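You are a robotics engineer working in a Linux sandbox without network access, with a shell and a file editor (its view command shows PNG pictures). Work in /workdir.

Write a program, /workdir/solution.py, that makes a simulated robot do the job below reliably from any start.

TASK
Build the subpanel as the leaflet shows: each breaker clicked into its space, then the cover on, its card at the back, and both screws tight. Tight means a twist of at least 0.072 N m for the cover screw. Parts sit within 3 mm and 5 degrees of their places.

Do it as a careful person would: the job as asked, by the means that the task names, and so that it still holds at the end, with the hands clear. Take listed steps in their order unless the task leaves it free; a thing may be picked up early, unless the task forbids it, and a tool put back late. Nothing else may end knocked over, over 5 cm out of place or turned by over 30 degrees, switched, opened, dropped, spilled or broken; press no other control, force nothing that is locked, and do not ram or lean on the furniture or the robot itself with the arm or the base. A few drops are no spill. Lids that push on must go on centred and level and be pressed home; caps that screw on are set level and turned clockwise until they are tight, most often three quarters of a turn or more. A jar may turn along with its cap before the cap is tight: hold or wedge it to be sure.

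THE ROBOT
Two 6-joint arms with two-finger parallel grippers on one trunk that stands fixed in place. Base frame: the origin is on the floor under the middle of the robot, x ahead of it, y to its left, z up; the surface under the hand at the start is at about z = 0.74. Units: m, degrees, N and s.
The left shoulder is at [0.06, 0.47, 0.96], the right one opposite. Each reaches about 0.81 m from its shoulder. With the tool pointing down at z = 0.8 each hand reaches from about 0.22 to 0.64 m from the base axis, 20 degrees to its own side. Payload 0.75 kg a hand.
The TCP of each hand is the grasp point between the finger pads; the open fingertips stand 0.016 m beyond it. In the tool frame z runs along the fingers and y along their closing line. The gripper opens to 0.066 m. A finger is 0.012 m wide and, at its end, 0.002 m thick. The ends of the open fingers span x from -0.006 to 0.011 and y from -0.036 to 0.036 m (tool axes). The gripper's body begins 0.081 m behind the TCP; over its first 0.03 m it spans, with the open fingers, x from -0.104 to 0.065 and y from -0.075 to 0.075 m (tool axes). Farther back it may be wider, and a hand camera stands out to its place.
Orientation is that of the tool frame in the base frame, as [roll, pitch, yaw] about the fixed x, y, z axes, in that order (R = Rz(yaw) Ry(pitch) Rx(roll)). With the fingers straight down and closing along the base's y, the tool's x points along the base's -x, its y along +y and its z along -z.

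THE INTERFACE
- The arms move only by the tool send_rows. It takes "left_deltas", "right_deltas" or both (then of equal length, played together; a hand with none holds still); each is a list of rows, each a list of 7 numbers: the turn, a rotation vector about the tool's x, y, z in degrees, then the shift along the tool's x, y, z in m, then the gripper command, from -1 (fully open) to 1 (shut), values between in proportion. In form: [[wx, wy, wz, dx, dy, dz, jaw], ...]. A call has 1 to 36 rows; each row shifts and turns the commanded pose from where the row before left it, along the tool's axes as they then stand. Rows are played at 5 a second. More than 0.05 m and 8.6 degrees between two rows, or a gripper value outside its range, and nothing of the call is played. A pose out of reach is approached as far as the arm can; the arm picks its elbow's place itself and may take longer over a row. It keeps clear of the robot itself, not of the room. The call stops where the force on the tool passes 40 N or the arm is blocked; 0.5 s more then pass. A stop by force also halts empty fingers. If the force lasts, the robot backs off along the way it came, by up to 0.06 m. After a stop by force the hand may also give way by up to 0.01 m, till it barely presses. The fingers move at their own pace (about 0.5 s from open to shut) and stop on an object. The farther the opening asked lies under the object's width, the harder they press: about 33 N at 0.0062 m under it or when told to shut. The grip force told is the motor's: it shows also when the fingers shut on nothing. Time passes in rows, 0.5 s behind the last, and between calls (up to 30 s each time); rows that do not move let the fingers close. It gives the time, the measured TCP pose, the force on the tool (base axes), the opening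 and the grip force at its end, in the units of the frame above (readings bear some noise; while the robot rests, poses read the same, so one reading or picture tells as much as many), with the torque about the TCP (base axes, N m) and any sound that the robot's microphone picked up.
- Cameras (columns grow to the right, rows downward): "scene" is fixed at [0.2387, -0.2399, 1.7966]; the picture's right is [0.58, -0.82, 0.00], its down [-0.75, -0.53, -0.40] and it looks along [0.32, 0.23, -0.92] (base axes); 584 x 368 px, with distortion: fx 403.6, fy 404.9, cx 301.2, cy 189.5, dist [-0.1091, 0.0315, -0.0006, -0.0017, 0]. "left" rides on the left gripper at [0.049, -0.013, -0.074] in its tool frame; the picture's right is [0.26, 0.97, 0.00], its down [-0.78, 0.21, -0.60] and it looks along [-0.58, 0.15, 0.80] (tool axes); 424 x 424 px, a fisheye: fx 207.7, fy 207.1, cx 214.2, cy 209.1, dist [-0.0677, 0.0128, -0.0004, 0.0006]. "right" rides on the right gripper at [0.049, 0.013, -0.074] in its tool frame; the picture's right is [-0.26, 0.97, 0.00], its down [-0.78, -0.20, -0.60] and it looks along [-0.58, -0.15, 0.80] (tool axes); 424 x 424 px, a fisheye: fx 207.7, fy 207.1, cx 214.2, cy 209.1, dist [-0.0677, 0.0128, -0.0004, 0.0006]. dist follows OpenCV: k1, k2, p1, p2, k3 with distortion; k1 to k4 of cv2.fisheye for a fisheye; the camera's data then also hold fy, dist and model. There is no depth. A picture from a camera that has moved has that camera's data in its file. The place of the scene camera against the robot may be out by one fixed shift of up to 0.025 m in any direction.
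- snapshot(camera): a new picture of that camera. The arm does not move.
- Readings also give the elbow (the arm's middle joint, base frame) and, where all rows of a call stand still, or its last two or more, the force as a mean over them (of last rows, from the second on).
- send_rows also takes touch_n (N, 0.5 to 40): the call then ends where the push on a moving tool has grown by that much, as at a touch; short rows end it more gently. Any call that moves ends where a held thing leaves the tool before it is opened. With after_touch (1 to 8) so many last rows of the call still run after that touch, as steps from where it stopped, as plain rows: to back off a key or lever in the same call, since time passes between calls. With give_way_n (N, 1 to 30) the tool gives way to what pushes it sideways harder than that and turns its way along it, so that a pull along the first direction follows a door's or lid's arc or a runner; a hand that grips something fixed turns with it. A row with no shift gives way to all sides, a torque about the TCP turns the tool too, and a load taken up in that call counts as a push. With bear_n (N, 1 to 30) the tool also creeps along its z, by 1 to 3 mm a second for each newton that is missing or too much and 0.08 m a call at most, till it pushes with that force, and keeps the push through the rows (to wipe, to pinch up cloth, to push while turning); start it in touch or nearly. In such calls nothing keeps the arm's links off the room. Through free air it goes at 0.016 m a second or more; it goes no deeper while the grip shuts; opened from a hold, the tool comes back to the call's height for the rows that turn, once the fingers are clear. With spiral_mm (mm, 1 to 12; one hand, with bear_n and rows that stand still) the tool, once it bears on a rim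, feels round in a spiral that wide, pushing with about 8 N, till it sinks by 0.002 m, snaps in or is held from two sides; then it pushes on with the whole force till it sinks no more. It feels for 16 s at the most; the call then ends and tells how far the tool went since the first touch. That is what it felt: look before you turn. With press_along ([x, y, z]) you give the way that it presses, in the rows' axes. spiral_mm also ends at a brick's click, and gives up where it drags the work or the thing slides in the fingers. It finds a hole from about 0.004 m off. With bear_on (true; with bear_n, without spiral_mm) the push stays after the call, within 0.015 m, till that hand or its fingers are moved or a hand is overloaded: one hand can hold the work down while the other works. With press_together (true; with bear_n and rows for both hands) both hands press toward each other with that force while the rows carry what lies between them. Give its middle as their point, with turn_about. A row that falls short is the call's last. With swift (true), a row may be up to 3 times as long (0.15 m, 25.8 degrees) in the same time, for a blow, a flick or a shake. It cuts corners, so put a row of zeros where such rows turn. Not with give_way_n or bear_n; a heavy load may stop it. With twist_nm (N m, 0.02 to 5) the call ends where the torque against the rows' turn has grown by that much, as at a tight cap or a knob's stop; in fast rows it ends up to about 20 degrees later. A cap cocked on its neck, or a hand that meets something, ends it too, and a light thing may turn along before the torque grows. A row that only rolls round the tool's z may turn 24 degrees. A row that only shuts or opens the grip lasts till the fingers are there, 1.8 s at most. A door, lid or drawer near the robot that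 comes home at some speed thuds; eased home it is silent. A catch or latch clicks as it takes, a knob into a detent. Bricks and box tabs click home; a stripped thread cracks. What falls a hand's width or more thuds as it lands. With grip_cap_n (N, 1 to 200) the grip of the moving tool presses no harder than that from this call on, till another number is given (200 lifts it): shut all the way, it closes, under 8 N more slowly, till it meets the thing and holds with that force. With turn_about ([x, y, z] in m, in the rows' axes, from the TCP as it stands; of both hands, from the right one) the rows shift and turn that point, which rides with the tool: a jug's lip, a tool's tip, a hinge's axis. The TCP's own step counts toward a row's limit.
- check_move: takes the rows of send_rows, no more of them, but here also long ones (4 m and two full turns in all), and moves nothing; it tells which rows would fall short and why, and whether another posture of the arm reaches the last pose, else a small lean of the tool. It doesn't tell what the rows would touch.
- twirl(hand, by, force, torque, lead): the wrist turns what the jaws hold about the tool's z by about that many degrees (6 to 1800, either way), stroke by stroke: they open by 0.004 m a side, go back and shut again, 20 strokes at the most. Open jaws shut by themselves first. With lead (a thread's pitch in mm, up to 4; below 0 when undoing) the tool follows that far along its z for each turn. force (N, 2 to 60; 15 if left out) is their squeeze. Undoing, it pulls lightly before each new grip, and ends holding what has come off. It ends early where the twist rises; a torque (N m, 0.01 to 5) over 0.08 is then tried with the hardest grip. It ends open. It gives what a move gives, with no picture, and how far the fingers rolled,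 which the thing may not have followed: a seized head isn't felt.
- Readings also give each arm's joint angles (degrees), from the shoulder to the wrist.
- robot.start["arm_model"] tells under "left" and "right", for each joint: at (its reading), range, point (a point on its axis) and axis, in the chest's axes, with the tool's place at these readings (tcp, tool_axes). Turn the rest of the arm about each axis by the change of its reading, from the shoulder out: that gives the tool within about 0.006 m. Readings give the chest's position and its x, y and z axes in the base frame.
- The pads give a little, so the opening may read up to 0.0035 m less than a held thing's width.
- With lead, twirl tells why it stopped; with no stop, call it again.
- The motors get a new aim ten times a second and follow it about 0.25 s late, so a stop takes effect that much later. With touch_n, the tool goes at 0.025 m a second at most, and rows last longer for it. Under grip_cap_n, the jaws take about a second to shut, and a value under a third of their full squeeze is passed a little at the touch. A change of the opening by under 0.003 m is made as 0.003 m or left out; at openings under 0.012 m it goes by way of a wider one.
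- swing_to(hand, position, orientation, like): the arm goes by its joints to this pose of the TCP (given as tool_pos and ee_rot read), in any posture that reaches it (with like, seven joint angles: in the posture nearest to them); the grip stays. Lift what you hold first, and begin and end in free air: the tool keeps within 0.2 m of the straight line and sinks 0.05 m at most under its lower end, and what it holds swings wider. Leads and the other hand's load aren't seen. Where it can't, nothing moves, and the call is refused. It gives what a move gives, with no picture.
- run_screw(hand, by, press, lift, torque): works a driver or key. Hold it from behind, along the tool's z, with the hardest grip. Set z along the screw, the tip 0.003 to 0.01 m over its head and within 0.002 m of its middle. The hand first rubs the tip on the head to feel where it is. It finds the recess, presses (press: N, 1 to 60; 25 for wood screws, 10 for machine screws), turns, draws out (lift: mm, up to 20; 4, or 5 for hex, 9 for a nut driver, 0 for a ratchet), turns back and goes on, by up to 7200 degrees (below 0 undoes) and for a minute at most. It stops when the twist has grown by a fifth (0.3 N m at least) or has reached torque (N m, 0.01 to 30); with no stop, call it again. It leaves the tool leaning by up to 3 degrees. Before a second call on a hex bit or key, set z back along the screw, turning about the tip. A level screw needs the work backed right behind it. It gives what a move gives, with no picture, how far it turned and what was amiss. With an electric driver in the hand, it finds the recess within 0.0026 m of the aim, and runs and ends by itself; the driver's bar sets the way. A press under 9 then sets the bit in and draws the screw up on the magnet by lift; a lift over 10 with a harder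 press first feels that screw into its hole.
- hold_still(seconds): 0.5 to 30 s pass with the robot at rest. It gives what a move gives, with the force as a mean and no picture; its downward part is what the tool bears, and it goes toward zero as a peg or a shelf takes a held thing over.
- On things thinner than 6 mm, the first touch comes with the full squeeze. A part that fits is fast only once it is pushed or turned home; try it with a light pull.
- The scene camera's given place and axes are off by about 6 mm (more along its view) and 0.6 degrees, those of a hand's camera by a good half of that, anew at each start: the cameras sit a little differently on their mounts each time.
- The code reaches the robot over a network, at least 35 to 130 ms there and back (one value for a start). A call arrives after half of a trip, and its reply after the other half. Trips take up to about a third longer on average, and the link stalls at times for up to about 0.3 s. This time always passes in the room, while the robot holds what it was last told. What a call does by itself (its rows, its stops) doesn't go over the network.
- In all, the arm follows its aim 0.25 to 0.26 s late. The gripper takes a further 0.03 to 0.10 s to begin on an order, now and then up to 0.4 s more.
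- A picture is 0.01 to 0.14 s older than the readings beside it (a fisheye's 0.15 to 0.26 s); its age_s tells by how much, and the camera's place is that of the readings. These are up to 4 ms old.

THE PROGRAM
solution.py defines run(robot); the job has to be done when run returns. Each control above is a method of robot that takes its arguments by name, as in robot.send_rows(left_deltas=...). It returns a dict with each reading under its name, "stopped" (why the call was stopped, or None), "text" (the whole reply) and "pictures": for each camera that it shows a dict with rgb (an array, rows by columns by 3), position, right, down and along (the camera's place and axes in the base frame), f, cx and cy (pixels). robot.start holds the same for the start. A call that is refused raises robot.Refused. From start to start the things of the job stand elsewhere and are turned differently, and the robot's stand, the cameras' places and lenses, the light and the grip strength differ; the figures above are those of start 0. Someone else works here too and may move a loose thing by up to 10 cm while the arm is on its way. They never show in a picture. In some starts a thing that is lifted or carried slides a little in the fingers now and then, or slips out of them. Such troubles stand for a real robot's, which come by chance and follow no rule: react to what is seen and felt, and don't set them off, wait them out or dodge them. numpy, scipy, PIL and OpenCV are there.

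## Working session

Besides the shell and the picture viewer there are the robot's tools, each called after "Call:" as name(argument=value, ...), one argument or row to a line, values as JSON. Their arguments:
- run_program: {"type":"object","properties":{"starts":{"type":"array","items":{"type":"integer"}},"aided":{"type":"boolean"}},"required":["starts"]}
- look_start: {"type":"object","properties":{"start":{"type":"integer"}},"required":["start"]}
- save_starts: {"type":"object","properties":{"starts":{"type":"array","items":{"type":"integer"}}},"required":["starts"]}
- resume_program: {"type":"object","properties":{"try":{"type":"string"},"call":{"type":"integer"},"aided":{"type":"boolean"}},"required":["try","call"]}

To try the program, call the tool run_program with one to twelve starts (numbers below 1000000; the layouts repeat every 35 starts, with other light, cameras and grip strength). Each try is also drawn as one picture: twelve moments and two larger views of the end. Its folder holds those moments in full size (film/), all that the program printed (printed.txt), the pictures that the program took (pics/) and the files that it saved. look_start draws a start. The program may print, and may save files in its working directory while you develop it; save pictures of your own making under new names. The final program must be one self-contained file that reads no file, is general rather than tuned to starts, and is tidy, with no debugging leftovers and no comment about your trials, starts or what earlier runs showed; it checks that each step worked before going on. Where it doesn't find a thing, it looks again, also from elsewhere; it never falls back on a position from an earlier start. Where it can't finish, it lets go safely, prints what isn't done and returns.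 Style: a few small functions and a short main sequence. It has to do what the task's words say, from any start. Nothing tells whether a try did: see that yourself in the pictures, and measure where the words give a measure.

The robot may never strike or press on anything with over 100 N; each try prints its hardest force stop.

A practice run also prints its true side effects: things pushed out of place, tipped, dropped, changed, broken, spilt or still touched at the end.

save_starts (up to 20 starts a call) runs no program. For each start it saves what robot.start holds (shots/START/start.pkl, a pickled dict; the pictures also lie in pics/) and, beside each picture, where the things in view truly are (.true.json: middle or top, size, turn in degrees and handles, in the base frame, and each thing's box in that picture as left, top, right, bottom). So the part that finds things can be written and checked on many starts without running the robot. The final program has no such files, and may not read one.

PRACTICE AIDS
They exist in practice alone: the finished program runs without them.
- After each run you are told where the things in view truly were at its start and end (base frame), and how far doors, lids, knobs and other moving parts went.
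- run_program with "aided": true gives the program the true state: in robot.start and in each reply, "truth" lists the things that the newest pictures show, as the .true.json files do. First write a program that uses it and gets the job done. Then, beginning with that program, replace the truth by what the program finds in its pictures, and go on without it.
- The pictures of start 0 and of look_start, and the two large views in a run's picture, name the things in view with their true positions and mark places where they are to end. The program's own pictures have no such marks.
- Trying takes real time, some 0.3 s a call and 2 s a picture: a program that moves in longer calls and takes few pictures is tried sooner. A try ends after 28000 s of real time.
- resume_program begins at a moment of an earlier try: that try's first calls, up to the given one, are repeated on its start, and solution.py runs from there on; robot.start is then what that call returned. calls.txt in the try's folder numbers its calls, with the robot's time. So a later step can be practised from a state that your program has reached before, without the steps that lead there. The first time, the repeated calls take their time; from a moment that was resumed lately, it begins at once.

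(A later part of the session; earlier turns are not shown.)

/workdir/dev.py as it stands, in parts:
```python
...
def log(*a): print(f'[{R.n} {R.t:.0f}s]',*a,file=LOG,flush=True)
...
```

```bash
cd /workdir && cat src/i_arrange.py src/j_breakers.py; cat t_far.py t_top.py
```

```text
# ---------------------------------------------------------------- arranging the bench

STATION = shift(0.32, -0.085, BENCH)
LOOSE = COLOURS + ("driver", "screw")
PINCHED = np.array([0.003, 0.003, 0.0005, 0.2, 0.2, 8])
TOP_GRIP = leaning(60.3 * Z, X, [0], 43, 15)[1]


def nearest_first(shop, thing):
    return sorted(shop.arms, key=lambda arm: norm(thing.middle - SHOULDER[arm.hand]))


def move(shop, thing, ups, good, keep_out=(), home=None):
    """Sets a thing down at a place that `good` accepts, if a hand can; tells whether it did."""
    others, grips = shop.others(thing), grips_for(thing)
    for arm in shop.arms if thing.name in ("driver", "screw") else nearest_first(shop, thing):
        spots = free_spots(others + list(keep_out), thing.middle[:2] if home is None else home[arm.hand])
        spots = spots[abs(spots[:, 1] - shop.middle) < 0.56]
        spots = spots[norm((spots - SHOULDER["right"])[:, :2], axis=1) < {ready: 0.58, passed_over: 0.69}.get(good, 2)]
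        for pair in zip(grips[::2], grips[1::2]):
            for grip in sorted(pair, key=lambda grip: strain(arm, thing.pose @ grip.frame)):
                for up in ups if can_grip(arm, thing, grip, others) else ():
                    place = find_place(arm, thing, grip, up, others, spots,
                                       lambda place: good(shop, place, others, 0.01), list(keep_out))
                    if place:
                        put(shop, arm, thing, take(shop, arm, thing, grip), place)
                        return True
    return False


def drag(shop, arm, thing, grip, goal):
    """Slides a thing over the bench by a grip, in short stretches with a look after each."""
    approach(shop, arm, thing, grip)
    lead = np.zeros(3)
    try:
        for _ in range(8 if abs(arm.grip(0) - grip.width) < min(0.005, 0.7 * grip.width) else 0):
            away = gap(thing.pose, goal) * [1, 1, 0, 0, 0, 1]
            if norm(away[:2]) < 0.01 and abs(away[5]) < 12:
                break
            M = nudged(thing.pose, away / max(1, norm(away[:2]) / 0.09, abs(away[5]) / 30)) @ grip.frame
            held = inv(arm.tool) @ thing.pose
            arm.line(shift(*lead) @ M, 0.012, free=False)
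            lead = np.clip((lead + M[:3, 3] - arm.tool[:3, 3]) * [0.7, 0.7, 0], -0.02, 0.02)
            log("drag lead", lead, arm.force)
            thing.pose = levelled(arm.tool @ held, BENCH)
            confirm(shop, arm.look(), thing, PINCHED, about=shift(*arm.tool[:3, 3]))
    finally:
        arm.press([arm.tool], np.zeros(3))
        let_go(arm, grip)
    confirm(shop, arm.look(), thing)


def freeing_ways(shop, thing):
    """Shifts for a thing that has no grip: first those that give it some, then those toward a shoulder."""
    others, rated = shop.others(thing), []
    for length, angle in itertools.product((0.05, 0.09), range(0, 360, 15)):
        way = shift(*length * rot(Z, angle)[:, 0])
        there = thing.at(way @ thing.pose)
        if (there.middle[0] > 0.24 and abs(there.middle[1] - shop.middle) < 0.6
                and (astray(thing) or not in_the_way(others, thing, there.pose, 0.005))):
            grips = sum(can_grip(arm, there, grip, others, 0.01) for arm in shop.arms for grip in grips_for(there)[:36])
            rated.append((min(norm(there.middle - at) for at in SHOULDER.values()) - 0.03 * min(grips, 8), way))
    return [way for _, way in sorted(rated, key=lambda option: option[0])]


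def purchases(thing, way):
    """Where the fingertips may press to slide a thing one way: on its top, or behind the edge of the cover's window."""
    tips, along = [thing.middle], unit(way[:3, 3])
    if thing.name == "cover":
        edge = min([0.023, 0.102] / (abs(along @ thing.pose[:3, :2]) + 1e-6))
        tips = [thing.middle + (edge - 0.028) * along + y * thing.pose[:3, 1] for y in (0, 0.05, -0.05, 0.07, -0.07)]
        tips += list(apply(thing.pose, [(x, y, 0.016) for x in (-0.05, 0.05) for y in (-0.075, 0.075)]))
    depths = [thing.solid.cast(apply(inv(thing.pose), tip + 0.1 * Z), -thing.pose[2:3, :3])[0][0] for tip in tips]
    return [tip + (0.1 - min(depth, 0.107)) * Z for tip, depth in zip(tips, depths)]


def shove(shop, thing):
    """Slides a thing with the fingertips pressed on it; tells whether there was a way."""
    others, postures = shop.others(thing), list(itertools.product((0, 90, -90), (0, 25, -25), (20, 35, 42, 50, 54, 62, 70, 5)))
    for way, tip, arm, (roll, slant, lean) in (option for way in freeing_ways(shop, thing)
                                               for option in itertools.product([way], purchases(thing, way), shop.arms, postures)):
        M = lifted(pointing(arm.hand, tip, lean, slant, roll) @ inv(TIP), 0.006 * np.sin(np.radians(lean)))
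        if all(reaches(arm, F, 3) and hand_at(F, 0).lowest > BENCH + 0.001 and hand_at(F, 0).room(others) > 0.003
               for F in [M] + between(M, way @ M, 0.03)) and hand_at(lifted(M, 0.006), 0).room([thing]) > 0:
            arm.grip(0)
            travel(shop, arm, lifted(M, 0.025))
            advance(arm, lifted(M, 0.01))
            if arm.line(M, 0.004, free=False):
                arm.press([M] * 3 + between(M, way @ M, 0.006), -(3.5 + 1.6 * WEIGHTS.get(thing.name, 1.0)) * Z)
            log("shoved", thing.name, way[:2, 3], gap(way @ M, arm.tool) * [1000, 1000, 1000, 1, 1, 1], arm.force)
            arm.line(raised(arm.hand, arm.tool, 0.03), free=False)
            survey(shop)
            return True
    return False


def ready(shop, breaker, others, margin=0.003):
    """Whether a breaker stands where the right hand can take it from above."""
    return (upright(breaker) and reaches(shop.right, breaker.pose @ TOP_GRIP.frame, 1000 * margin)
            and can_grip(shop.right, breaker, TOP_GRIP, others, margin))


def passed_over(shop, breaker, others, margin=0.003):
    """Whether a breaker stands where the right hand can take it by leaning."""
    return upright(breaker) and any(
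        reaches(shop.right, breaker.pose @ grip.frame, 1000 * margin) and can_grip(shop.right, breaker, grip, others, margin)
        for grip in nose_grips(breaker, [35]))


def handy(shop, thing, others, margin=0.003):
    """Whether a thing lies so that it is easily taken again."""
    arm = nearest_first(shop, thing)[0]
    grips = nose_grips(thing, [35 if upright(thing) else 55]) if thing.name in COLOURS else grips_for(thing)[:2]
    return any(reaches(arm, thing.pose @ grip.frame, 20) and can_grip(arm, thing, grip, others, margin) for grip in grips)


def put_aside(shop, thing, keep_out):
    if thing.name == "driver":
        return any(move(shop, thing, [X], good, keep_out, {"left": (0.1, 0.6), "right": (0.15, -0.7)})
                   for good in (driver_grip, handy))
    if thing.name == "screw":
        return move(shop, thing, [None], handy, keep_out, {"left": (0.45, 0), "right": (0.42, -0.5)})
    return move(shop, thing, [Z], ready, keep_out) or move(shop, thing, UPS[thing.name], handy, keep_out)


def make_room(shop, thing, keep_out=()):
    """Takes the nearest neighbour that can be moved away from a thing."""
    around = zone([thing.at(shift(x, y, 0) @ thing.pose) for x, y in itertools.product((-0.08, 0.08), repeat=2)])
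    near = [other for other in shop.named(*LOOSE) if other is not thing and other.room([around]) < 0.01]
    return any(put_aside(shop, other, [around, *keep_out]) for other in sorted(near, key=lambda other: other.room([thing], 0.2)))


def clear_away(shop, keep_out):
    """Moves as many loose things as it can out of some spaces."""
    for _ in range(12):
        blocking = [thing for thing in shop.named(*LOOSE) if thing.room(keep_out) < 0.012]
        if not (any(put_aside(shop, thing, keep_out) for thing in blocking)
                or any(make_room(shop, thing, keep_out) for thing in blocking)):
            return


def fish_out(shop, thing):
    """Takes a thing out of a tight place with a pinch that may be askew or brush a wall; tells whether it did."""
    others = shop.others(thing)
    spots = free_spots(others, (0.45, -0.35))
    for margin, skew, arm, grip in itertools.product(
            (0.003, 0.001, -0.001, -0.0025, -0.004), (0, 15, -15), shop.arms, tight_grips(thing.solid)):
        askew = grip._replace(frame=grip.frame @ TIP @ frame(rot(X, skew)) @ inv(TIP))
        if askew.frame[:3, 2] @ thing.pose[2, :3] < -0.45 and all(
                can_grip(arm, thing, askew._replace(opening=opening), others, margin) for opening in (grip.opening, grip.width - 0.01)):
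            places = (find_place(arm, thing, grip, up, others, spots, lambda place: True, []) for up in UPS[thing.name] + [None])
            for place in filter(None, places):
                take(shop, arm, thing, askew)
                put(shop, arm, thing, grip, place)
                return True
    return False


def pick_up_strays(shop):
    """Sets whatever has fallen onto other things back on the bench."""
    for _ in range(6):
        strays = [thing for thing in shop.named("driver", *COLOURS) if astray(thing)]
        strays += [screw for screw in shop.named("screw") if on_cover(screw) and not upright(screw)]
        if not strays:
            return
        if not (any(put_aside(shop, thing, []) for thing in strays)
                or any(fish_out(shop, thing) for thing in strays if thing.name != "screw")
                or any(make_room(shop, thing) or shove(shop, thing) for thing in strays)):
            break
    raise Setback("a fallen part cannot be taken")


def stand_ready(shop, colour):
    """A breaker of this colour that stands ready for the right hand."""
    for _ in range(8):
        breakers = sorted(shop.named(colour), key=lambda thing: norm(thing.middle - SHOULDER["right"]))
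        lying = [breaker for breaker in breakers if not upright(breaker)]
        for breaker in breakers:
            if ready(shop, breaker, shop.others(breaker)):
                return breaker
        if not (any(move(shop, breaker, [Z], ready) for breaker in breakers)
                or any(move(shop, breaker, [Z], passed_over) for breaker in breakers
                       if not passed_over(shop, breaker, shop.others(breaker)))
                or any(move(shop, breaker, [Z], handy) for breaker in lying)
                or any(move(shop, breaker, [-Y, Y, Z, X, -X], handy) for breaker in breakers
                       if not handy(shop, breaker, shop.others(breaker)))
                or any(make_room(shop, breaker) for breaker in breakers)
                or any(fish_out(shop, breaker) or shove(shop, breaker) for breaker in breakers)):
            break
    raise Setback(f"no {colour} breaker can be taken")


def station_box(shop):
    """Draws the box by its front wall to where both arms can work on it."""
    for _ in range(4):
        box = shop.one("box")
        away = gap(box.pose, STATION)
        if norm(away[:2]) < 0.015 and abs(away[5]) < 14:
            return
        way = between(box.pose, STATION, 0.012, 1)
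        options = [(arm, grip) for grip in leaning((-78.5, 0, 54), X, (25, 35, 45), 2.5, 22) for arm in shop.arms
                   if all(reaches(arm, F @ grip.frame, 4) for F in [box.pose] + way)
                   and reaches(arm, backed(box.pose @ grip.frame, 0.035))]
        if not options:
            break
        arm, grip = min(options, key=lambda option: sum(strain(option[0], F @ option[1].frame) for F in (box.pose, STATION)))
        hands = [hand_at(backed(F @ grip.frame, back), grip.opening) for F in (box.pose, STATION) for back in (0, 0.035)]
        clear_away(shop, [zone([box] + [box.at(shift(0, y, 0) @ STATION) for y in (-0.03, 0.04)]), zone(hands)])
        if in_the_way(shop.named(*LOOSE), box, STATION, 0):
            break
        drag(shop, arm, box, grip, STATION)
    raise Setback("the box cannot be drawn near")


# ---------------------------------------------------------------- the breakers

ORDER = (("green", 1.5), ("red", 3), ("blue", 4), ("yellow", 5), ("red", 6), ("blue", 7), ("red", 8))
NUDGES = np.array([(0, 0), (0, 0.6), (0, -0.6), (0.8, 0.3), (-0.8, -0.3), (0, 0), (0, 1), (0, -1), (1, -0.5), (-1, 0.5)]) / 1000
SEATED = np.array([0.002, 0.002, 0.002, 2, 2, 2])


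def build_in(shop, part, place):
    """Makes a part a piece of the box."""
    box = shop.one("box")
    pieces = [(paint, apply(place, np.divide(corners, 1000)) * 1000) for paint, corners in part.solid.parts]
    box.solid = Solid(box.solid.parts + pieces, 4)
    shop.use_up(part)
    next(other for other in shop.kit if other.name == "box").solid = box.solid


def sight_in(shop, arm, part, grip, guesses=()):
    """Corrects the box's pose and the grip on a part from one picture."""
    view = arm.look()
    grip = held_as(shop, arm, view, part, grip)
    confirm(shop, view, shop.one("box"), guesses=guesses)
    return grip


def press_home(arm, M):
    """Presses straight down toward a tool frame, harder while nothing gives way; tells whether it clicked."""
    snaps, force = arm.snaps, 0
    while arm.snaps == snaps and force < 38:
        height = arm.tool[2, 3] - M[2, 3]
        pushed = arm.press([lifted(M, max(0, height - 0.002))], -force * Z)
        log(f"press {force}", arm.force, (gap(M, arm.tool) * [1000, 1000, 1000, 1, 1, 1]).round(1))
        if not pushed or force > 11 and height > 0.007 and arm.tool[2, 3] - M[2, 3] > 0.007:
            break
        force = force / 2 if arm.tool[2, 3] - M[2, 3] < height - 0.003 else force + 4
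    arm.press([arm.tool], np.zeros(3))
    return arm.snaps > snaps


def click_in(shop, breaker, grip, seat):
    """Lowers the held breaker beside its neighbour and presses it home; tells whether it clicked."""
    arm, box = shop.right, shop.one("box")

    def hover(x, y, height, within):
        M = box.pose @ shift(x, y, height) @ seat @ grip.frame
        done = arm.line(M, 0.006) and (arm.settle(M, within, 4) < 3 or arm.settle(M, within, 4) < 5)
        note(shop, None, breaker, f"down {height}", arm.force, M @ inv(grip.frame), arm.tool @ inv(grip.frame))
        return done
    grip = sight_in(shop, arm, breaker, grip, guesses=ONE_SPACE_OFF)
    if not (hover(0, -0.004, 0.07, 1.5) and hover(0, -0.004, 0.034, 1.5) and hover(0, -0.001, 0.018, 0.8)):
        return False
    for x, y in NUDGES[:5]:
        grip = sight_in(shop, arm, breaker, grip)
        if not hover(x, y, 0.014, 0.4):
            break
        if press_home(arm, box.pose @ shift(x, y, 0) @ seat @ grip.frame):
            return True
        arm.line(lifted(box.pose @ seat @ grip.frame, 0.018), 0.003, free=False)
    return False


def insert_breaker(shop, colour, space):
    station_box(shop)
    arm, breaker, box = shop.right, stand_ready(shop, colour), shop.one("box")
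    seat = shift(0, 0.0254 * (4.5 - space), 0.013)
    take(shop, arm, breaker, TOP_GRIP)
    travel(shop, arm, box.pose @ shift(0, -0.004, 0.09) @ seat @ TOP_GRIP.frame, [(breaker, TOP_GRIP)])
    for _ in range(2):
        if click_in(shop, breaker, TOP_GRIP, seat):
            let_go(arm, TOP_GRIP)
            breaker.pose = box.pose @ seat
            confirm(shop, arm.look(), breaker, SEATED)
            return build_in(shop, breaker, seat)
        arm.line(raised(arm.hand, arm.tool, 0.07), 0.006)
    raise Setback(f"the {colour} breaker does not click in")
import dev,S,sys,time
from dev import *
shop=restore('054_start153/cp_in-1')
sc=shop.named('screw')[0];oth=shop.others(sc);arm=shop.right
print(sc.middle,sc.pose[:3,2],'room',{o.name:round(sc.room([o],.3),4) for o in oth})
t=time.time()
G=grips_for(sc)
for g in G:
    M=sc.pose@g.frame
    if reaches(arm,M) and reaches(arm,backed(M,.035),-3): print('reach',M[:3,2],round(hand_at(M,g.opening).lowest-BENCH,4),round(hand_at(lifted(M,.004),g.opening).room(oth,.02),4),g.width)
W=freeing_ways(shop,sc);print(len(W),W[0][:2,3] if W else '',time.time()-t)
tip=purchases(sc,W[0])[0];print(tip)
for roll,slant,lean in itertools.product((0,90,-90),(0,25,-25),(35,42,50,54,62,70)):
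    M=lifted(pointing(arm.hand,tip,lean,slant,roll)@inv(TIP),0.006*np.sin(np.radians(lean)))
    if reaches(arm,M,3): print(roll,slant,lean,round(hand_at(M,0).lowest-BENCH,4),round(hand_at(M,0).room(oth,.02),4),round(hand_at(lifted(M,.006),0).room([sc],.02),4))
for lean in (35,42,50,54,62,70):
    M=lifted(pointing(arm.hand,tip,lean,0,0)@inv(TIP),0.006*np.sin(np.radians(lean)))
    print(lean,stretch(arm.hand,M),arm.joints_for(M),arm.error[:6])
from dv import *
import dev,sys
out=[]
for spec in sys.argv[1:]:
    W,m,e,seen,things,kit=pickle.load(open(f'runs/{spec}.pkl','rb'))
    P=grid(.14,.80,-.85,-.25,.001,BENCH+.003).astype(np.float32);acc=np.zeros(P.shape);w=np.zeros(P.shape[:2])
    for v in W:
        if v.hand!='right':continue
        uv=v.pixels(P);d=norm(P-v.camera[:3,3],axis=-1);ok=(norm(uv-v.centre,axis=-1)<195)
        r=unit(P-v.camera[:3,3]);hid=np.isfinite(fingers(66).cast(apply(inv(v.tool),v.camera[:3,3]),r[::4,::4].reshape(-1,3)@v.tool[:3,:3])[0]).reshape(r[::4,::4].shape[:2])
        hid=cv2.resize(cv2.dilate(hid.astype(np.uint8),np.ones((3,3))),P.shape[1::-1])>0
        k=ok*~hid*(r@v.tool[:3,2]>.25)/d**8;acc+=sample(v.rgb,uv)*k[...,None];w+=k
    im=(acc/(w[...,None]+1e-9)).astype(np.uint8)[::-1,::-1].copy()
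    for x in np.arange(.2,.8,.1):
        cv2.putText(im,f'{x:.1f}',(0,int((.80-x)*1000)),0,.4,(0,255,0))
    for y in np.arange(-.8,-.25,.1): cv2.putText(im,f'|{y:.1f}',(int((-.25-y)*1000),12),0,.4,(0,255,0))
    out.append(im)
sheet(out,3)
```

```bash
cd /workdir && cat src/f_find.py
```

```text
# ---------------------------------------------------------------- finding things

# For each paint: its usual tone, the spread of that, and how much warmer it looks in the shade.
LOOKS = {"wood": (5.0, 0.98, 0.17, 0.6, 0.17, 0.08, 0.4), "pine": (5.1, 1.24, 0.17, 0.3, 0.07, 0.05, 0.6),
         "dark": (4.1, 0.2, 0.04, 0.5, 0.22, 0.1, 0), "white": (5.45, 0.27, 0.09, 0.35, 0.2, 0.08, 0),
         "steel": (5.0, 0.05, 0.06, 0.55, 0.2, 0.08, 0), "floor": (4.4, 0.25, 0.07, 0.6, 0.22, 0.1, 0),
         "black": (3.6, 0.25, 0.03, 0.45, 0.3, 0.12, 0), "metal": (4.7, 0.5, 0.09, 0.8, 0.25, 0.1, 0.5),
         "copper": (4.2, 1.1, 0.0, 0.6, 0.5, 0.15, 0), "orange": (4.75, 2.2, 0.1, 0.7, 0.5, 0.17, 0),
         "red": (4.5, 1.7, -0.62, 0.9, 0.6, 0.22, 0), "blue": (4.6, -1.2, -0.05, 0.9, 0.5, 0.12, 0),
         "yellow": (4.8, 2.1, 0.68, 0.9, 0.7, 0.22, 0), "green": (4.5, -0.05, 0.88, 0.8, 0.35, 0.33, 0)}
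LOOK = np.array([LOOKS[name] for name in PAINTS], np.float32)
UPS = {"driver": [X], **{colour: [Z, -Y, Y, X, -X] for colour in COLOURS}}


def likeness(tones, paint):
    """How well tones fit a paint, from 0 to 1."""
    miss = tones - LOOK[paint, :3]
    miss[..., 1] += LOOK[paint, 6] * miss[..., 0]
    miss /= LOOK[paint, 3:6]
    return np.minimum(1, np.exp(0.5 - 0.5 * np.einsum("...c,...c", miss, miss)))


def sight(view, points):
    """How well a view shows upward faces at these points."""
    away = view.camera[:3, 3] - points
    square = np.einsum("...c,...c", away, away)
    return sample(view.clear, view.pixels(points)) * np.maximum(away[..., 2], 0) ** 4 / square ** 3


def resting(thing, spot, yaw, up=None):
    """The thing on the bench at a spot, turned by `yaw`; `up` is the direction in its own frame that points up."""
    R = thing.pose[:3, :3] if up is None else Rotation.align_vectors([Z], [up])[0].as_matrix()
    placed = thing.at(frame(rot(Z, yaw) @ R))
    return placed.at(shift(*(spot - placed.middle)[:2], BENCH - placed.lowest) @ placed.pose)


def top_side(thing):
    """Where that side of a thing points which would be on top if it came to rest."""
    return max((thing.pose[:3, :3] @ up for up in UPS.get(thing.name, [Z])), key=Z.dot)


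def astray(thing):
    """Whether a thing lies on or against another, and not flat on the bench."""
    return thing.lowest > BENCH + 0.003 or top_side(thing)[2] < 0.998


def probes(thing, cell):
    """For each paint that shows from above, points that have it; the wood right around the thing counts too."""
    reach = thing.solid.radius + 5 * cell
    points = grid(-reach, reach, -reach, reach, cell / 2, 1.2)
    depth, paint = thing.solid.cast(apply(inv(thing.pose), points.reshape(-1, 3)), -thing.pose[2:3, :3])
    height, paint = (1.2 - depth).reshape(points.shape[:2]), paint.reshape(points.shape[:2])
    low = abs(height - BENCH) < 0.09
    away = cv2.distanceTransform(np.uint8(~low), cv2.DIST_L2, 3)
    paint = np.where(low, paint, np.where((away > 3) & (away < 8) & np.isinf(height), PAINT["wood"], HIDDEN))
    points[..., 2] = np.where(low, height, BENCH)
    groups = {}
    for number in np.unique(paint[paint < HIDDEN]):
        inner = cv2.erode(np.uint8(paint == number), np.ones((3, 3)))
        if inner.sum() >= 4:
            groups[number] = np.random.default_rng(0).permutation(points[inner > 0])[:36 if inner.sum() > 99 else 8]
    return groups


class Scan:
    """Maps of the paints that several views show at each height over a part of the bench."""

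    def __init__(self, views, area, cell):
        self.views, self.cell, self.points = views, cell, grid(*area, cell).astype(np.float32)
        self.level = functools.lru_cache(None)(self.level)

    def level(self, number):
        points = self.points + np.float32(1.5 * self.cell * number * Z)
        maps, total = np.zeros((HIDDEN,) + points.shape[:2], np.float32), np.full(points.shape[:2], 0.1)
        for view in self.views:
            weight = sight(view, points)
            seen = weight > 0.3
            if seen.any():
                tones = sample(view.tones, view.pixels(points))[seen]
                maps[:, seen] += likeness(tones, np.arange(HIDDEN)[:, None]) * weight[seen]
                total[seen] += weight[seen]
        return np.float32(maps / total)

    def candidates(self, sought):
        """The likely poses of a thing, best first."""
        found, (rows, columns, _) = [], self.points.shape
        for up in UPS.get(sought.name, [Z]):
            thing = resting(sought, np.zeros(3), 0, up)
            groups, pad = probes(thing, self.cell), int(thing.solid.radius / self.cell) + 8
            padded = functools.lru_cache(None)(lambda level, paint: np.pad(self.level(level)[paint], pad))
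            best, angle = np.zeros((2, rows, columns), np.float32)
            limit = 45 if thing.name in ("box", "leaflet") else 180
            for yaw in np.arange(-limit, limit, min(15, 130 * self.cell / thing.solid.radius)):
                score = np.ones_like(best)
                for paint, points in groups.items():
                    cells = np.round((points @ rot(Z, yaw).T - BENCH * Z) / self.cell / [1, 1, 1.5]).astype(int)
                    score *= 0.05 + sum(padded(k, paint)[pad + i:pad + i + rows, pad + j:pad + j + columns]
                                        for i, j, k in cells) / len(cells)
                angle[score > best], best = yaw, np.maximum(best, score)
            for i, j in np.argwhere((best == cv2.dilate(best, np.ones((9, 9)))) & (best > 0.15 ** len(groups))):
                found.append((best[i, j] ** (1 / len(groups)), self.points[i, j], angle[i, j], thing))
        return (resting(thing, spot, yaw) for _, spot, yaw, thing in sorted(found, key=lambda hit: -hit[0]))


def agreement(thing, views, others):
    """How well the views show each of the thing's paints where it should be, from 0 to 1."""
    points, total, weight = apply(thing.pose, thing.solid.inner), np.zeros(HIDDEN + 1), np.zeros(HIDDEN + 1)
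    for view in views:
        away = points - view.camera[:3, 3]
        _, paint, owner = trace(view, unit(away), [thing] + [other for other in others if other is not thing])
        own = (owner == 0) & (paint < HIDDEN)
        if own.any():
            near = 1 / norm(away[own], axis=1) ** 3
            np.add.at(total, paint[own], near * likeness(sample(view.tones, view.pixels(points[own])), paint[own]))
            np.add.at(weight, paint[own], near)
    shown = weight > 0.01 * weight.sum()
    return np.average(total[shown] / weight[shown], weights=weight[shown] ** 0.25) if shown.any() else 0.0


def best_views(thing, views, count=6):
    points = apply(thing.pose, thing.solid.inner)
    return sorted(views, key=lambda view: -sight(view, points).mean())[:count]


def from_above(views, points, measure, sharpness=1):
    """A map of some measure of the tones that the views show at these points."""
    points, total, weight = np.float32(points), 0, 0.1 ** sharpness
    for view in views:
        seen = sight(view, points)[..., None] ** sharpness
        total, weight = total + seen * measure(sample(view.tones, view.pixels(points))), weight + seen
    return np.float32(total / weight)


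def fit(thing, views, others, **options):
    """Refines a thing's pose and tells how well it then matches the views, from 0 to 1."""
    return refine(thing, views, others, **options) * agreement(thing, views, others)


def covered(point, things, margin=0.008):
    return any((abs(apply(inv(thing.pose), point) - thing.solid.middle) < thing.solid.half + margin).all()
               for thing in things)


def find_things(views, sought, before):
    """As many as it can of the sought things, where these views show them. Box and leaflet may be hidden where they were."""
    scan, found = Scan(views, AREA, 0.004), []
    for group in (["box"], ["cover"], ["leaflet"], COLOURS, ["driver"]):
        missing = [thing.name for thing in sought if thing.name in group]
        options = [thing.at(thing.pose) for thing in before if thing.name in missing and not astray(thing)]
        for name, thing in {thing.name: thing for thing in sought if thing.name in group}.items():
            if name == "leaflet":
                options += itertools.islice((option for option in scan.candidates(thing) if option.room(found) > 0), 10)
            else:
                options += itertools.islice(scan.candidates(thing), 3 * missing.count(name) + 2)
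        options = [option for option in options if not covered(option.middle, found)]
        reach = (24, 12, 4) if "leaflet" in group else (10, 4)
        scores = [fit(option, best_views(option, views), found, reach=reach) for option in options]
        for k in np.argsort(scores)[::-1]:
            if scores[k] > 0.2 and options[k].name in missing and not covered(options[k].middle, found):
                found.append(options[k])
                missing.remove(options[k].name)
        found += [thing for thing in before if thing.name in missing and thing.name in ("box", "leaflet")]
    for thing in found:
        refine(thing, best_views(thing, views), found, reach=(4, 3))
    return found


def find_holder(views, things, area, cell=0.0015):
    """The screws' wooden holder: a dark hole with the four edges of a block around it."""
    points = grid(*area, cell, BENCH + 0.019)
    tones = from_above(views, points, lambda tones: tones, 2)
    ring = cv2.circle(np.zeros((9, 9), np.uint8), (4, 4), 4, 1)
    dots = (cv2.erode(tones[..., 0], ring) - tones[..., 0]) * (cv2.blur(tones[..., 1], (9, 9)) > 0.6)
    run = np.linspace(-0.8, 0.8, 15)[:, None]
    sides = np.array([[(HOLDER.half + out) * (a * X + b * Y + run * (b * X + a * Y)) for out in (-0.002, 0.002)]
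                      for a, b in ((1, 0), (-1, 0), (0, 1), (0, -1))])
    best = (0.1, [])
    for i, j in np.argwhere((dots == cv2.dilate(dots, np.ones((9, 9)))) & (dots > 0.3)):
        for yaw in range(0, 360, 3) if not covered(points[i, j], things) else ():
            pose = frame(rot(Z, yaw), points[i, j]) @ shift(0, 0.02, -0.019)
            seen = sample(tones, (apply(pose, sides) - points[0, 0])[..., 1::-1] / cell)
            edges = np.prod(norm(np.median(seen[:, 0] - seen[:, 1], axis=1), axis=1) + 0.02) ** 0.25
            best = max(best, (edges * dots[i, j], [Thing("holder", HOLDER, pose)]), key=lambda hit: hit[0])
    return best[1]


def find_screws(views, things, area, cell=0.00125):
    """Whatever may be a screw, the likeliest first: grey bars on the bench and grey heads over the holder's holes."""
    def greyness(tones):
        return np.clip(3.65 - 0.3 * tones[..., :1] - 2 * tones[..., 1:2], 0, 1)
    points, offsets = grid(*area, cell, BENCH + 0.003), grid(*[-18 * cell, 18.5 * cell] * 2, cell)
    level = from_above(views, points, greyness)[..., 0]
    best, angle = np.zeros((2,) + level.shape, np.float32)
    for yaw in range(0, 180, 10):
        local, score = (offsets @ rot(Z, yaw))[..., :2], 1
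        beyond = abs(local) - [0.01, 0.0025]
        for axis, sign in itertools.product((0, 1), (1, -1)):
            band = (sign * local[..., axis] >= 0) & (beyond[..., 1 - axis] < 0)
            inner, outer = (band & (abs(beyond[..., axis] - at) < 0.004) for at in (-0.004, 0.006))
            score = np.minimum(score, cv2.filter2D(level, -1, np.float32(inner / inner.sum() - outer / outer.sum())))
        angle[score > best], best = yaw, np.maximum(best, score)
    found = [(best[i, j], resting(Thing("screw", SCREW, frame(rot(Y, 82))), points[i, j], angle[i, j]))
             for i, j in np.argwhere((best == cv2.dilate(best, np.ones((15, 15)))) & (best > 0.22))
             if not covered(points[i, j], things, 0.005)]
    for holder, side in itertools.product([thing for thing in things if thing.name == "holder"], (1, -1)):
        screw = Thing("screw", SCREW, holder.pose @ shift(0, 0.02 * side, 0.009))
        found.append((from_above(views, apply(screw.pose, SCREW.inner[40:]), greyness).mean() - 0.3, screw))
    return [screw for _, screw in sorted(found, key=lambda hit: -hit[0])]


def upright(thing):
    return thing.pose[2, 2] > 0.9


def on_cover(screw):
    return screw.lowest > BENCH + 0.03


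def as_metal(view):
    """A view that shows nothing but how metallic each pixel looks."""
    plain = copy.copy(view)
    plain.tones = TONES[PAINT["wood"]] + view.metal[..., None] * (TONES[PAINT["metal"]] - TONES[PAINT["wood"]])
    return plain


def over_steel(view, box):
    """A view in which metal is whatever shows fine contrast where the bare cover or one of its holes should be."""
    pixels = np.stack(np.meshgrid(*[np.arange(0.5, n, 2) for n in view.rgb.shape[1::-1]]), -1)
    rays = view.rays(pixels).reshape(-1, 3)
    depth, paint, _ = trace(view, rays, [box])
    from_hole = norm(abs(apply(inv(box.pose), view.camera[:3, 3] + depth[:, None] * rays)) - hole(1)[:3, 3], axis=1)
    steel = np.uint8((paint == PAINT["steel"]) | (paint < HIDDEN) & (from_hole < 0.005)).reshape(pixels.shape[:2])
    steel = np.float32(cv2.resize(cv2.erode(steel, np.ones((3, 3))), view.rgb.shape[1::-1]))
    light, plain = view.tones[..., 0] * steel, copy.copy(view)
    light += (1 - steel) * cv2.blur(light, (21, 21)) / (cv2.blur(steel, (21, 21)) + 1e-6)
    fine = cv2.GaussianBlur(light, (0, 0), 0.8) - cv2.medianBlur(np.uint8(40 * light), 15) / 40
    plain.metal = np.float32(np.where(steel, np.clip((cv2.GaussianBlur(abs(fine), (0, 0), 1) - 0.04) / 0.12, 0, 1), 0.3))
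    return plain


def fit_screw(screw, views, others, turns):
    """Moves a screw, turned by one of these angles, onto the metal in the views; tells how well it then matches."""
    def cover(pose, own, moves):
        return np.mean([sample(view.metal, view.pixels(apply(pose, own) + moves)).mean(1) for view in views], axis=0)
    ends = [] if upright(screw) else [np.array([0.003 * Y, -0.003 * Y, 0 * Y]) + z * Z for z in (-0.006, 0.029)]
    for span, yaws in ((0.003 if upright(screw) else 0.008, [0] if upright(screw) else turns), (0.0012, range(-8, 9, 2))):
        moves, best = grid(*[-span, 1.01 * span] * 2, span / 6, 0).reshape(-1, 1, 3), (-1, None)
        for yaw in yaws:
            pose = shift(*screw.middle) @ frame(rot(Z, yaw)) @ shift(*-screw.middle) @ screw.pose
            share = cover(pose, SCREW_FILL, moves) - 0.5 * sum(cover(pose, end, moves) for end in ends)
            best = max(best, (share.max(), shift(*moves[share.argmax(), 0]) @ pose), key=lambda hit: hit[0])
        screw.pose = best[1]
    if on_cover(screw):
        return min(cover(screw.pose, SCREW_FILL[SCREW_FILL[:, 2] // 0.0075 == third], np.zeros((1, 1, 3)))[0] for third in range(3))
    refine(screw, [as_metal(view) for view in views], others, LYING, reach=(3, 2))
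    return best[0]


def find_on_cover(views, box, side):
    """The screw lying near one of the cover's holes that fits the views best, and how well it does."""
    views, lying = [over_steel(view, box) for view in views], resting(Thing("screw", SCREW, frame(rot(Y, 82))), np.zeros(3), 0)
    screws = [lying.at(box.pose @ hole(side) @ shift(*spot) @ lying.pose)
              for spot in grid(-0.06, 0.062, -0.012, 0.013, 0.012, -BENCH - 0.0005).reshape(-1, 3)]
    return max(((fit_screw(screw, views, [box], range(0, 360, 15)) * (screw.room([box]) > -0.006), screw) for screw in screws),
               key=lambda hit: hit[0])
```

```bash
cd /workdir && ls runs/054_start161 | head -50; cut -c1-200 runs/054_start161/log.txt 2>/dev/null | grep -n -E "SETBACK|surveyed|shoved|blocked" | cut -c1-220 | head -50
```

```text
calls.txt
cp_0.pkl
cp_1.pkl
cp_2.pkl
cp_3.pkl
cp_4.pkl
cp_5.pkl
cp_6.pkl
cp_7.pkl
cp_8.pkl
cp_9.pkl
cp_down.pkl
cp_in-1.pkl
cp_in1.pkl
film
film.png
log.txt
pics
printed.txt
solution.py
survey0.pkl
survey1.pkl
survey10.pkl
survey2.pkl
survey3.pkl
survey4.pkl
survey5.pkl
survey6.pkl
survey7.pkl
survey8.pkl
survey9.pkl
trace.pk
views.pk
7:[101 214s] surveyed ('box', array([ 0.564, -0.054,  0.777])) ('cover', array([0.678, 0.363, 0.755])) ('leaflet', array([ 0.854, -0.083,  0.874])) ('blue', array([ 0.559, -0.255,  0.752])) ('green', ar
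35:[177 376s] SETBACK the right arm was stopped on its way
42:[279 585s] surveyed ('box', array([ 0.322, -0.082,  0.777])) ('cover', array([0.678, 0.363, 0.755])) ('leaflet', array([ 0.853, -0.083,  0.874])) ('red', array([0.532, 0.17 , 0.752])) ('blue', array([
46:[288 604s] SETBACK the right arm was stopped on its way
56:[399 837s] surveyed ('box', array([ 0.322, -0.082,  0.778])) ('cover', array([0.678, 0.363, 0.755])) ('leaflet', array([ 0.852, -0.082,  0.875])) ('blue', array([0.372, 0.388, 0.752])) ('red', array([
64:[420 882s] SETBACK the right arm was stopped on its way
74:[530 1110s] surveyed ('box', array([ 0.322, -0.081,  0.778])) ('cover', array([0.678, 0.363, 0.755])) ('leaflet', array([ 0.853, -0.083,  0.875])) ('red', array([0.532, 0.17 , 0.752])) ('green', array
348:[1208 2448s] SETBACK no screw can be taken
352:[1298 2637s] surveyed ('box', array([ 0.334, -0.173,  0.789])) ('leaflet', array([ 0.852, -0.083,  0.876])) ('driver', array([ 0.28, -0.58,  0.75])) ('stand', array([0.042, 0.   , 0.78 ])) ('holder', 
353:[1303 2652s] shoved screw [-0.0483 -0.0129] [ 0.2049 -0.9347  0.4644  0.1335 -0.0969 -0.0698] [ 4.97  1.14 -3.26]
357:[1392 2836s] surveyed ('box', array([ 0.334, -0.173,  0.789])) ('leaflet', array([ 0.852, -0.083,  0.876])) ('driver', array([ 0.28 , -0.58 ,  0.749])) ('stand', array([0.042, 0.   , 0.78 ])) ('holder
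358:[1397 2851s] shoved screw [-0.0483 -0.0129] [-1.6723 -1.2142 -0.1898  0.1188  0.3098 -0.6284] [ 4.87  0.79 -3.09]
362:[1486 3033s] surveyed ('box', array([ 0.334, -0.172,  0.789])) ('leaflet', array([ 0.851, -0.085,  0.876])) ('driver', array([ 0.278, -0.578,  0.749])) ('stand', array([0.042, 0.   , 0.78 ])) ('holder
363:[1491 3050s] shoved screw [-0.0483 -0.0129] [-0.5156 -0.8253 -0.0989 -0.0602 -0.0585  0.1641] [ 4.85  1.42 -3.17]
367:[1580 3233s] surveyed ('box', array([ 0.333, -0.172,  0.789])) ('leaflet', array([ 0.851, -0.082,  0.877])) ('driver', array([ 0.28 , -0.581,  0.748])) ('stand', array([0.042, 0.   , 0.78 ])) ('holder
372:[1597 3278s] blocked [-10.3176  -1.8596 -12.6571   0.5991   2.0428  -0.5707] [-4.65  3.49 35.86]
374:[1598 3278s] SETBACK something is in the right hand's way
378:[1688 3462s] surveyed ('box', array([ 0.334, -0.172,  0.789])) ('leaflet', array([ 0.854, -0.083,  0.874])) ('driver', array([ 0.279, -0.58 ,  0.748])) ('stand', array([0.042, 0.   , 0.78 ])) ('holder
417:[1831 3778s] SETBACK the screw is not in its hole
427:[1940 4011s] surveyed ('screw', array([ 0.301, -0.044,  0.819])) ('box', array([ 0.334, -0.171,  0.788])) ('leaflet', array([ 0.853, -0.083,  0.875])) ('driver', array([ 0.28 , -0.581,  0.748])) ('sta
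437:[1961 4057s] SETBACK the screw is not in the fingers
447:[2070 4283s] surveyed ('screw', array([ 0.301, -0.044,  0.819])) ('box', array([ 0.334, -0.171,  0.788])) ('leaflet', array([ 0.852, -0.083,  0.875])) ('driver', array([ 0.28 , -0.581,  0.748])) ('sta
```

```bash
cd /workdir && export OMP_NUM_THREADS=1; rm -f v/a.png; python3 t_top.py 054_start161/survey0 054_start161/survey1 054_start161/survey2 054_start161/survey3 054_start161/survey4 054_start161/survey10; python3 - <<'E'
import re
for i,l in enumerate(open('/workdir/runs/054_start161/log.txt')):
    if 'surveyed' in l:
        print(l[:14],re.findall(r"\('(holder|screw|driver)', array\(\[([^\]]*)",l))
E
sed -n 335,352p runs/054_start161/log.txt | cut -c1-200; cat runs/054_start161/printed.txt | cut -c1-600 | head -30
```

```text
[101 214s] sur [('driver', ' 0.393, -0.049,  0.756'), ('holder', ' 0.548, -0.389,  0.75 '), ('screw', ' 0.545, -0.368,  0.76 '), ('screw', ' 0.538, -0.521,  0.744')]
[279 585s] sur [('driver', ' 0.279, -0.577,  0.753'), ('holder', ' 0.55 , -0.387,  0.75 '), ('screw', ' 0.546, -0.369,  0.76 '), ('screw', ' 0.538, -0.521,  0.744')]
[399 837s] sur [('driver', ' 0.28 , -0.579,  0.752'), ('holder', ' 0.421, -0.399,  0.75 '), ('screw', ' 0.538, -0.521,  0.744')]
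[530 1110s] su [('driver', ' 0.28 , -0.579,  0.751'), ('holder', ' 0.42, -0.4 ,  0.75'), ('screw', ' 0.538, -0.521,  0.744')]
[1298 2637s] s [('driver', ' 0.28, -0.58,  0.75'), ('holder', ' 0.393, -0.392,  0.75 '), ('screw', ' 0.375, -0.366,  0.744')]
[1392 2836s] s [('driver', ' 0.28 , -0.58 ,  0.749'), ('holder', ' 0.394, -0.393,  0.75 '), ('screw', ' 0.37 , -0.368,  0.744')]
[1486 3033s] s [('driver', ' 0.278, -0.578,  0.749'), ('holder', ' 0.394, -0.393,  0.75 '), ('screw', ' 0.37 , -0.369,  0.744')]
[1580 3233s] s [('driver', ' 0.28 , -0.581,  0.748'), ('holder', ' 0.423, -0.366,  0.75 '), ('screw', ' 0.368, -0.37 ,  0.744')]
[1688 3462s] s [('driver', ' 0.279, -0.58 ,  0.748'), ('holder', ' 0.424, -0.394,  0.75 '), ('screw', ' 0.368, -0.37 ,  0.744')]
[1940 4011s] s [('screw', ' 0.301, -0.044,  0.819'), ('driver', ' 0.28 , -0.581,  0.748'), ('holder', ' 0.424, -0.395,  0.75 ')]
[2070 4283s] s [('screw', ' 0.301, -0.044,  0.819'), ('driver', ' 0.28 , -0.581,  0.748'), ('holder', ' 0.424, -0.394,  0.75 ')]
[1153 2358s] twirl [-0.6  0.3  0.1] 0.0078 299 [-0.4  0.1 -0.4] 0.07 
[1159 2372s] run down screw 897.9909  v165
[1159 2372s] CHECKPOINT in-1
[1162 2377s] confirm box 0.5309 [ 0.8 -1.1 -0.1 -0.2 -0.   0. ] v166
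[1164 2379s] confirm box 0.5374 [-0.  -0.2  0.2 -0.  -0.   0. ] v167
[1170 2387s] twirl [-0.4 -0.3  0. ] 0.0 None [-0.  -0.5 -0. ] -0.03 
[1174 2392s] confirm box 0.5479 [ 0.1  0.   0.3  0.1 -0.  -0. ] v168
[1180 2404s] twirl [-0.2  0.3  0.5] 0.0 None [ 0.3 -0.8 -0.3] 0.01 
[1184 2410s] confirm box 0.5281 [-0.  0.  0. -0. -0. -0.] v169
[1191 2420s] twirl [ 0.5 -0.2  1.2] 0.0 None [ 0.7 -0.5  0.9] -0.01 
[1195 2425s] confirm box 0.5139 [ 0.2  0.1  0.   0.   0.  -0. ] v170
[1203 2439s] twirl [0.4 0.2 0.4] 0.0 None [0.8 0.  0.2] -0.01 
[1208 2448s] run down screw 0  v171
[1208 2448s] SETBACK no screw can be taken
[1298 2637s] inspect screw 0.6508 [ 15.4  17.5   0.   -0.   -0.  173.4] v172
[1298 2637s] inspect screw 0.6508 [ 15.4  17.5   0.   -0.   -0.  173.4] v173
[1298 2637s] inspect screw 0.6508 [ 15.4  17.5   0.   -0.   -0.  173.4] v174
[1298 2637s] surveyed ('box', array([ 0.334, -0.173,  0.789])) ('leaflet', array([ 0.852, -0.083,  0.876])) ('driver', array([ 0.28, -0.58,  0.75])) ('stand', array([0.042, 0.   , 0.78 ])) ('holder', 
calls 2644 t 5639 cpu 242
```

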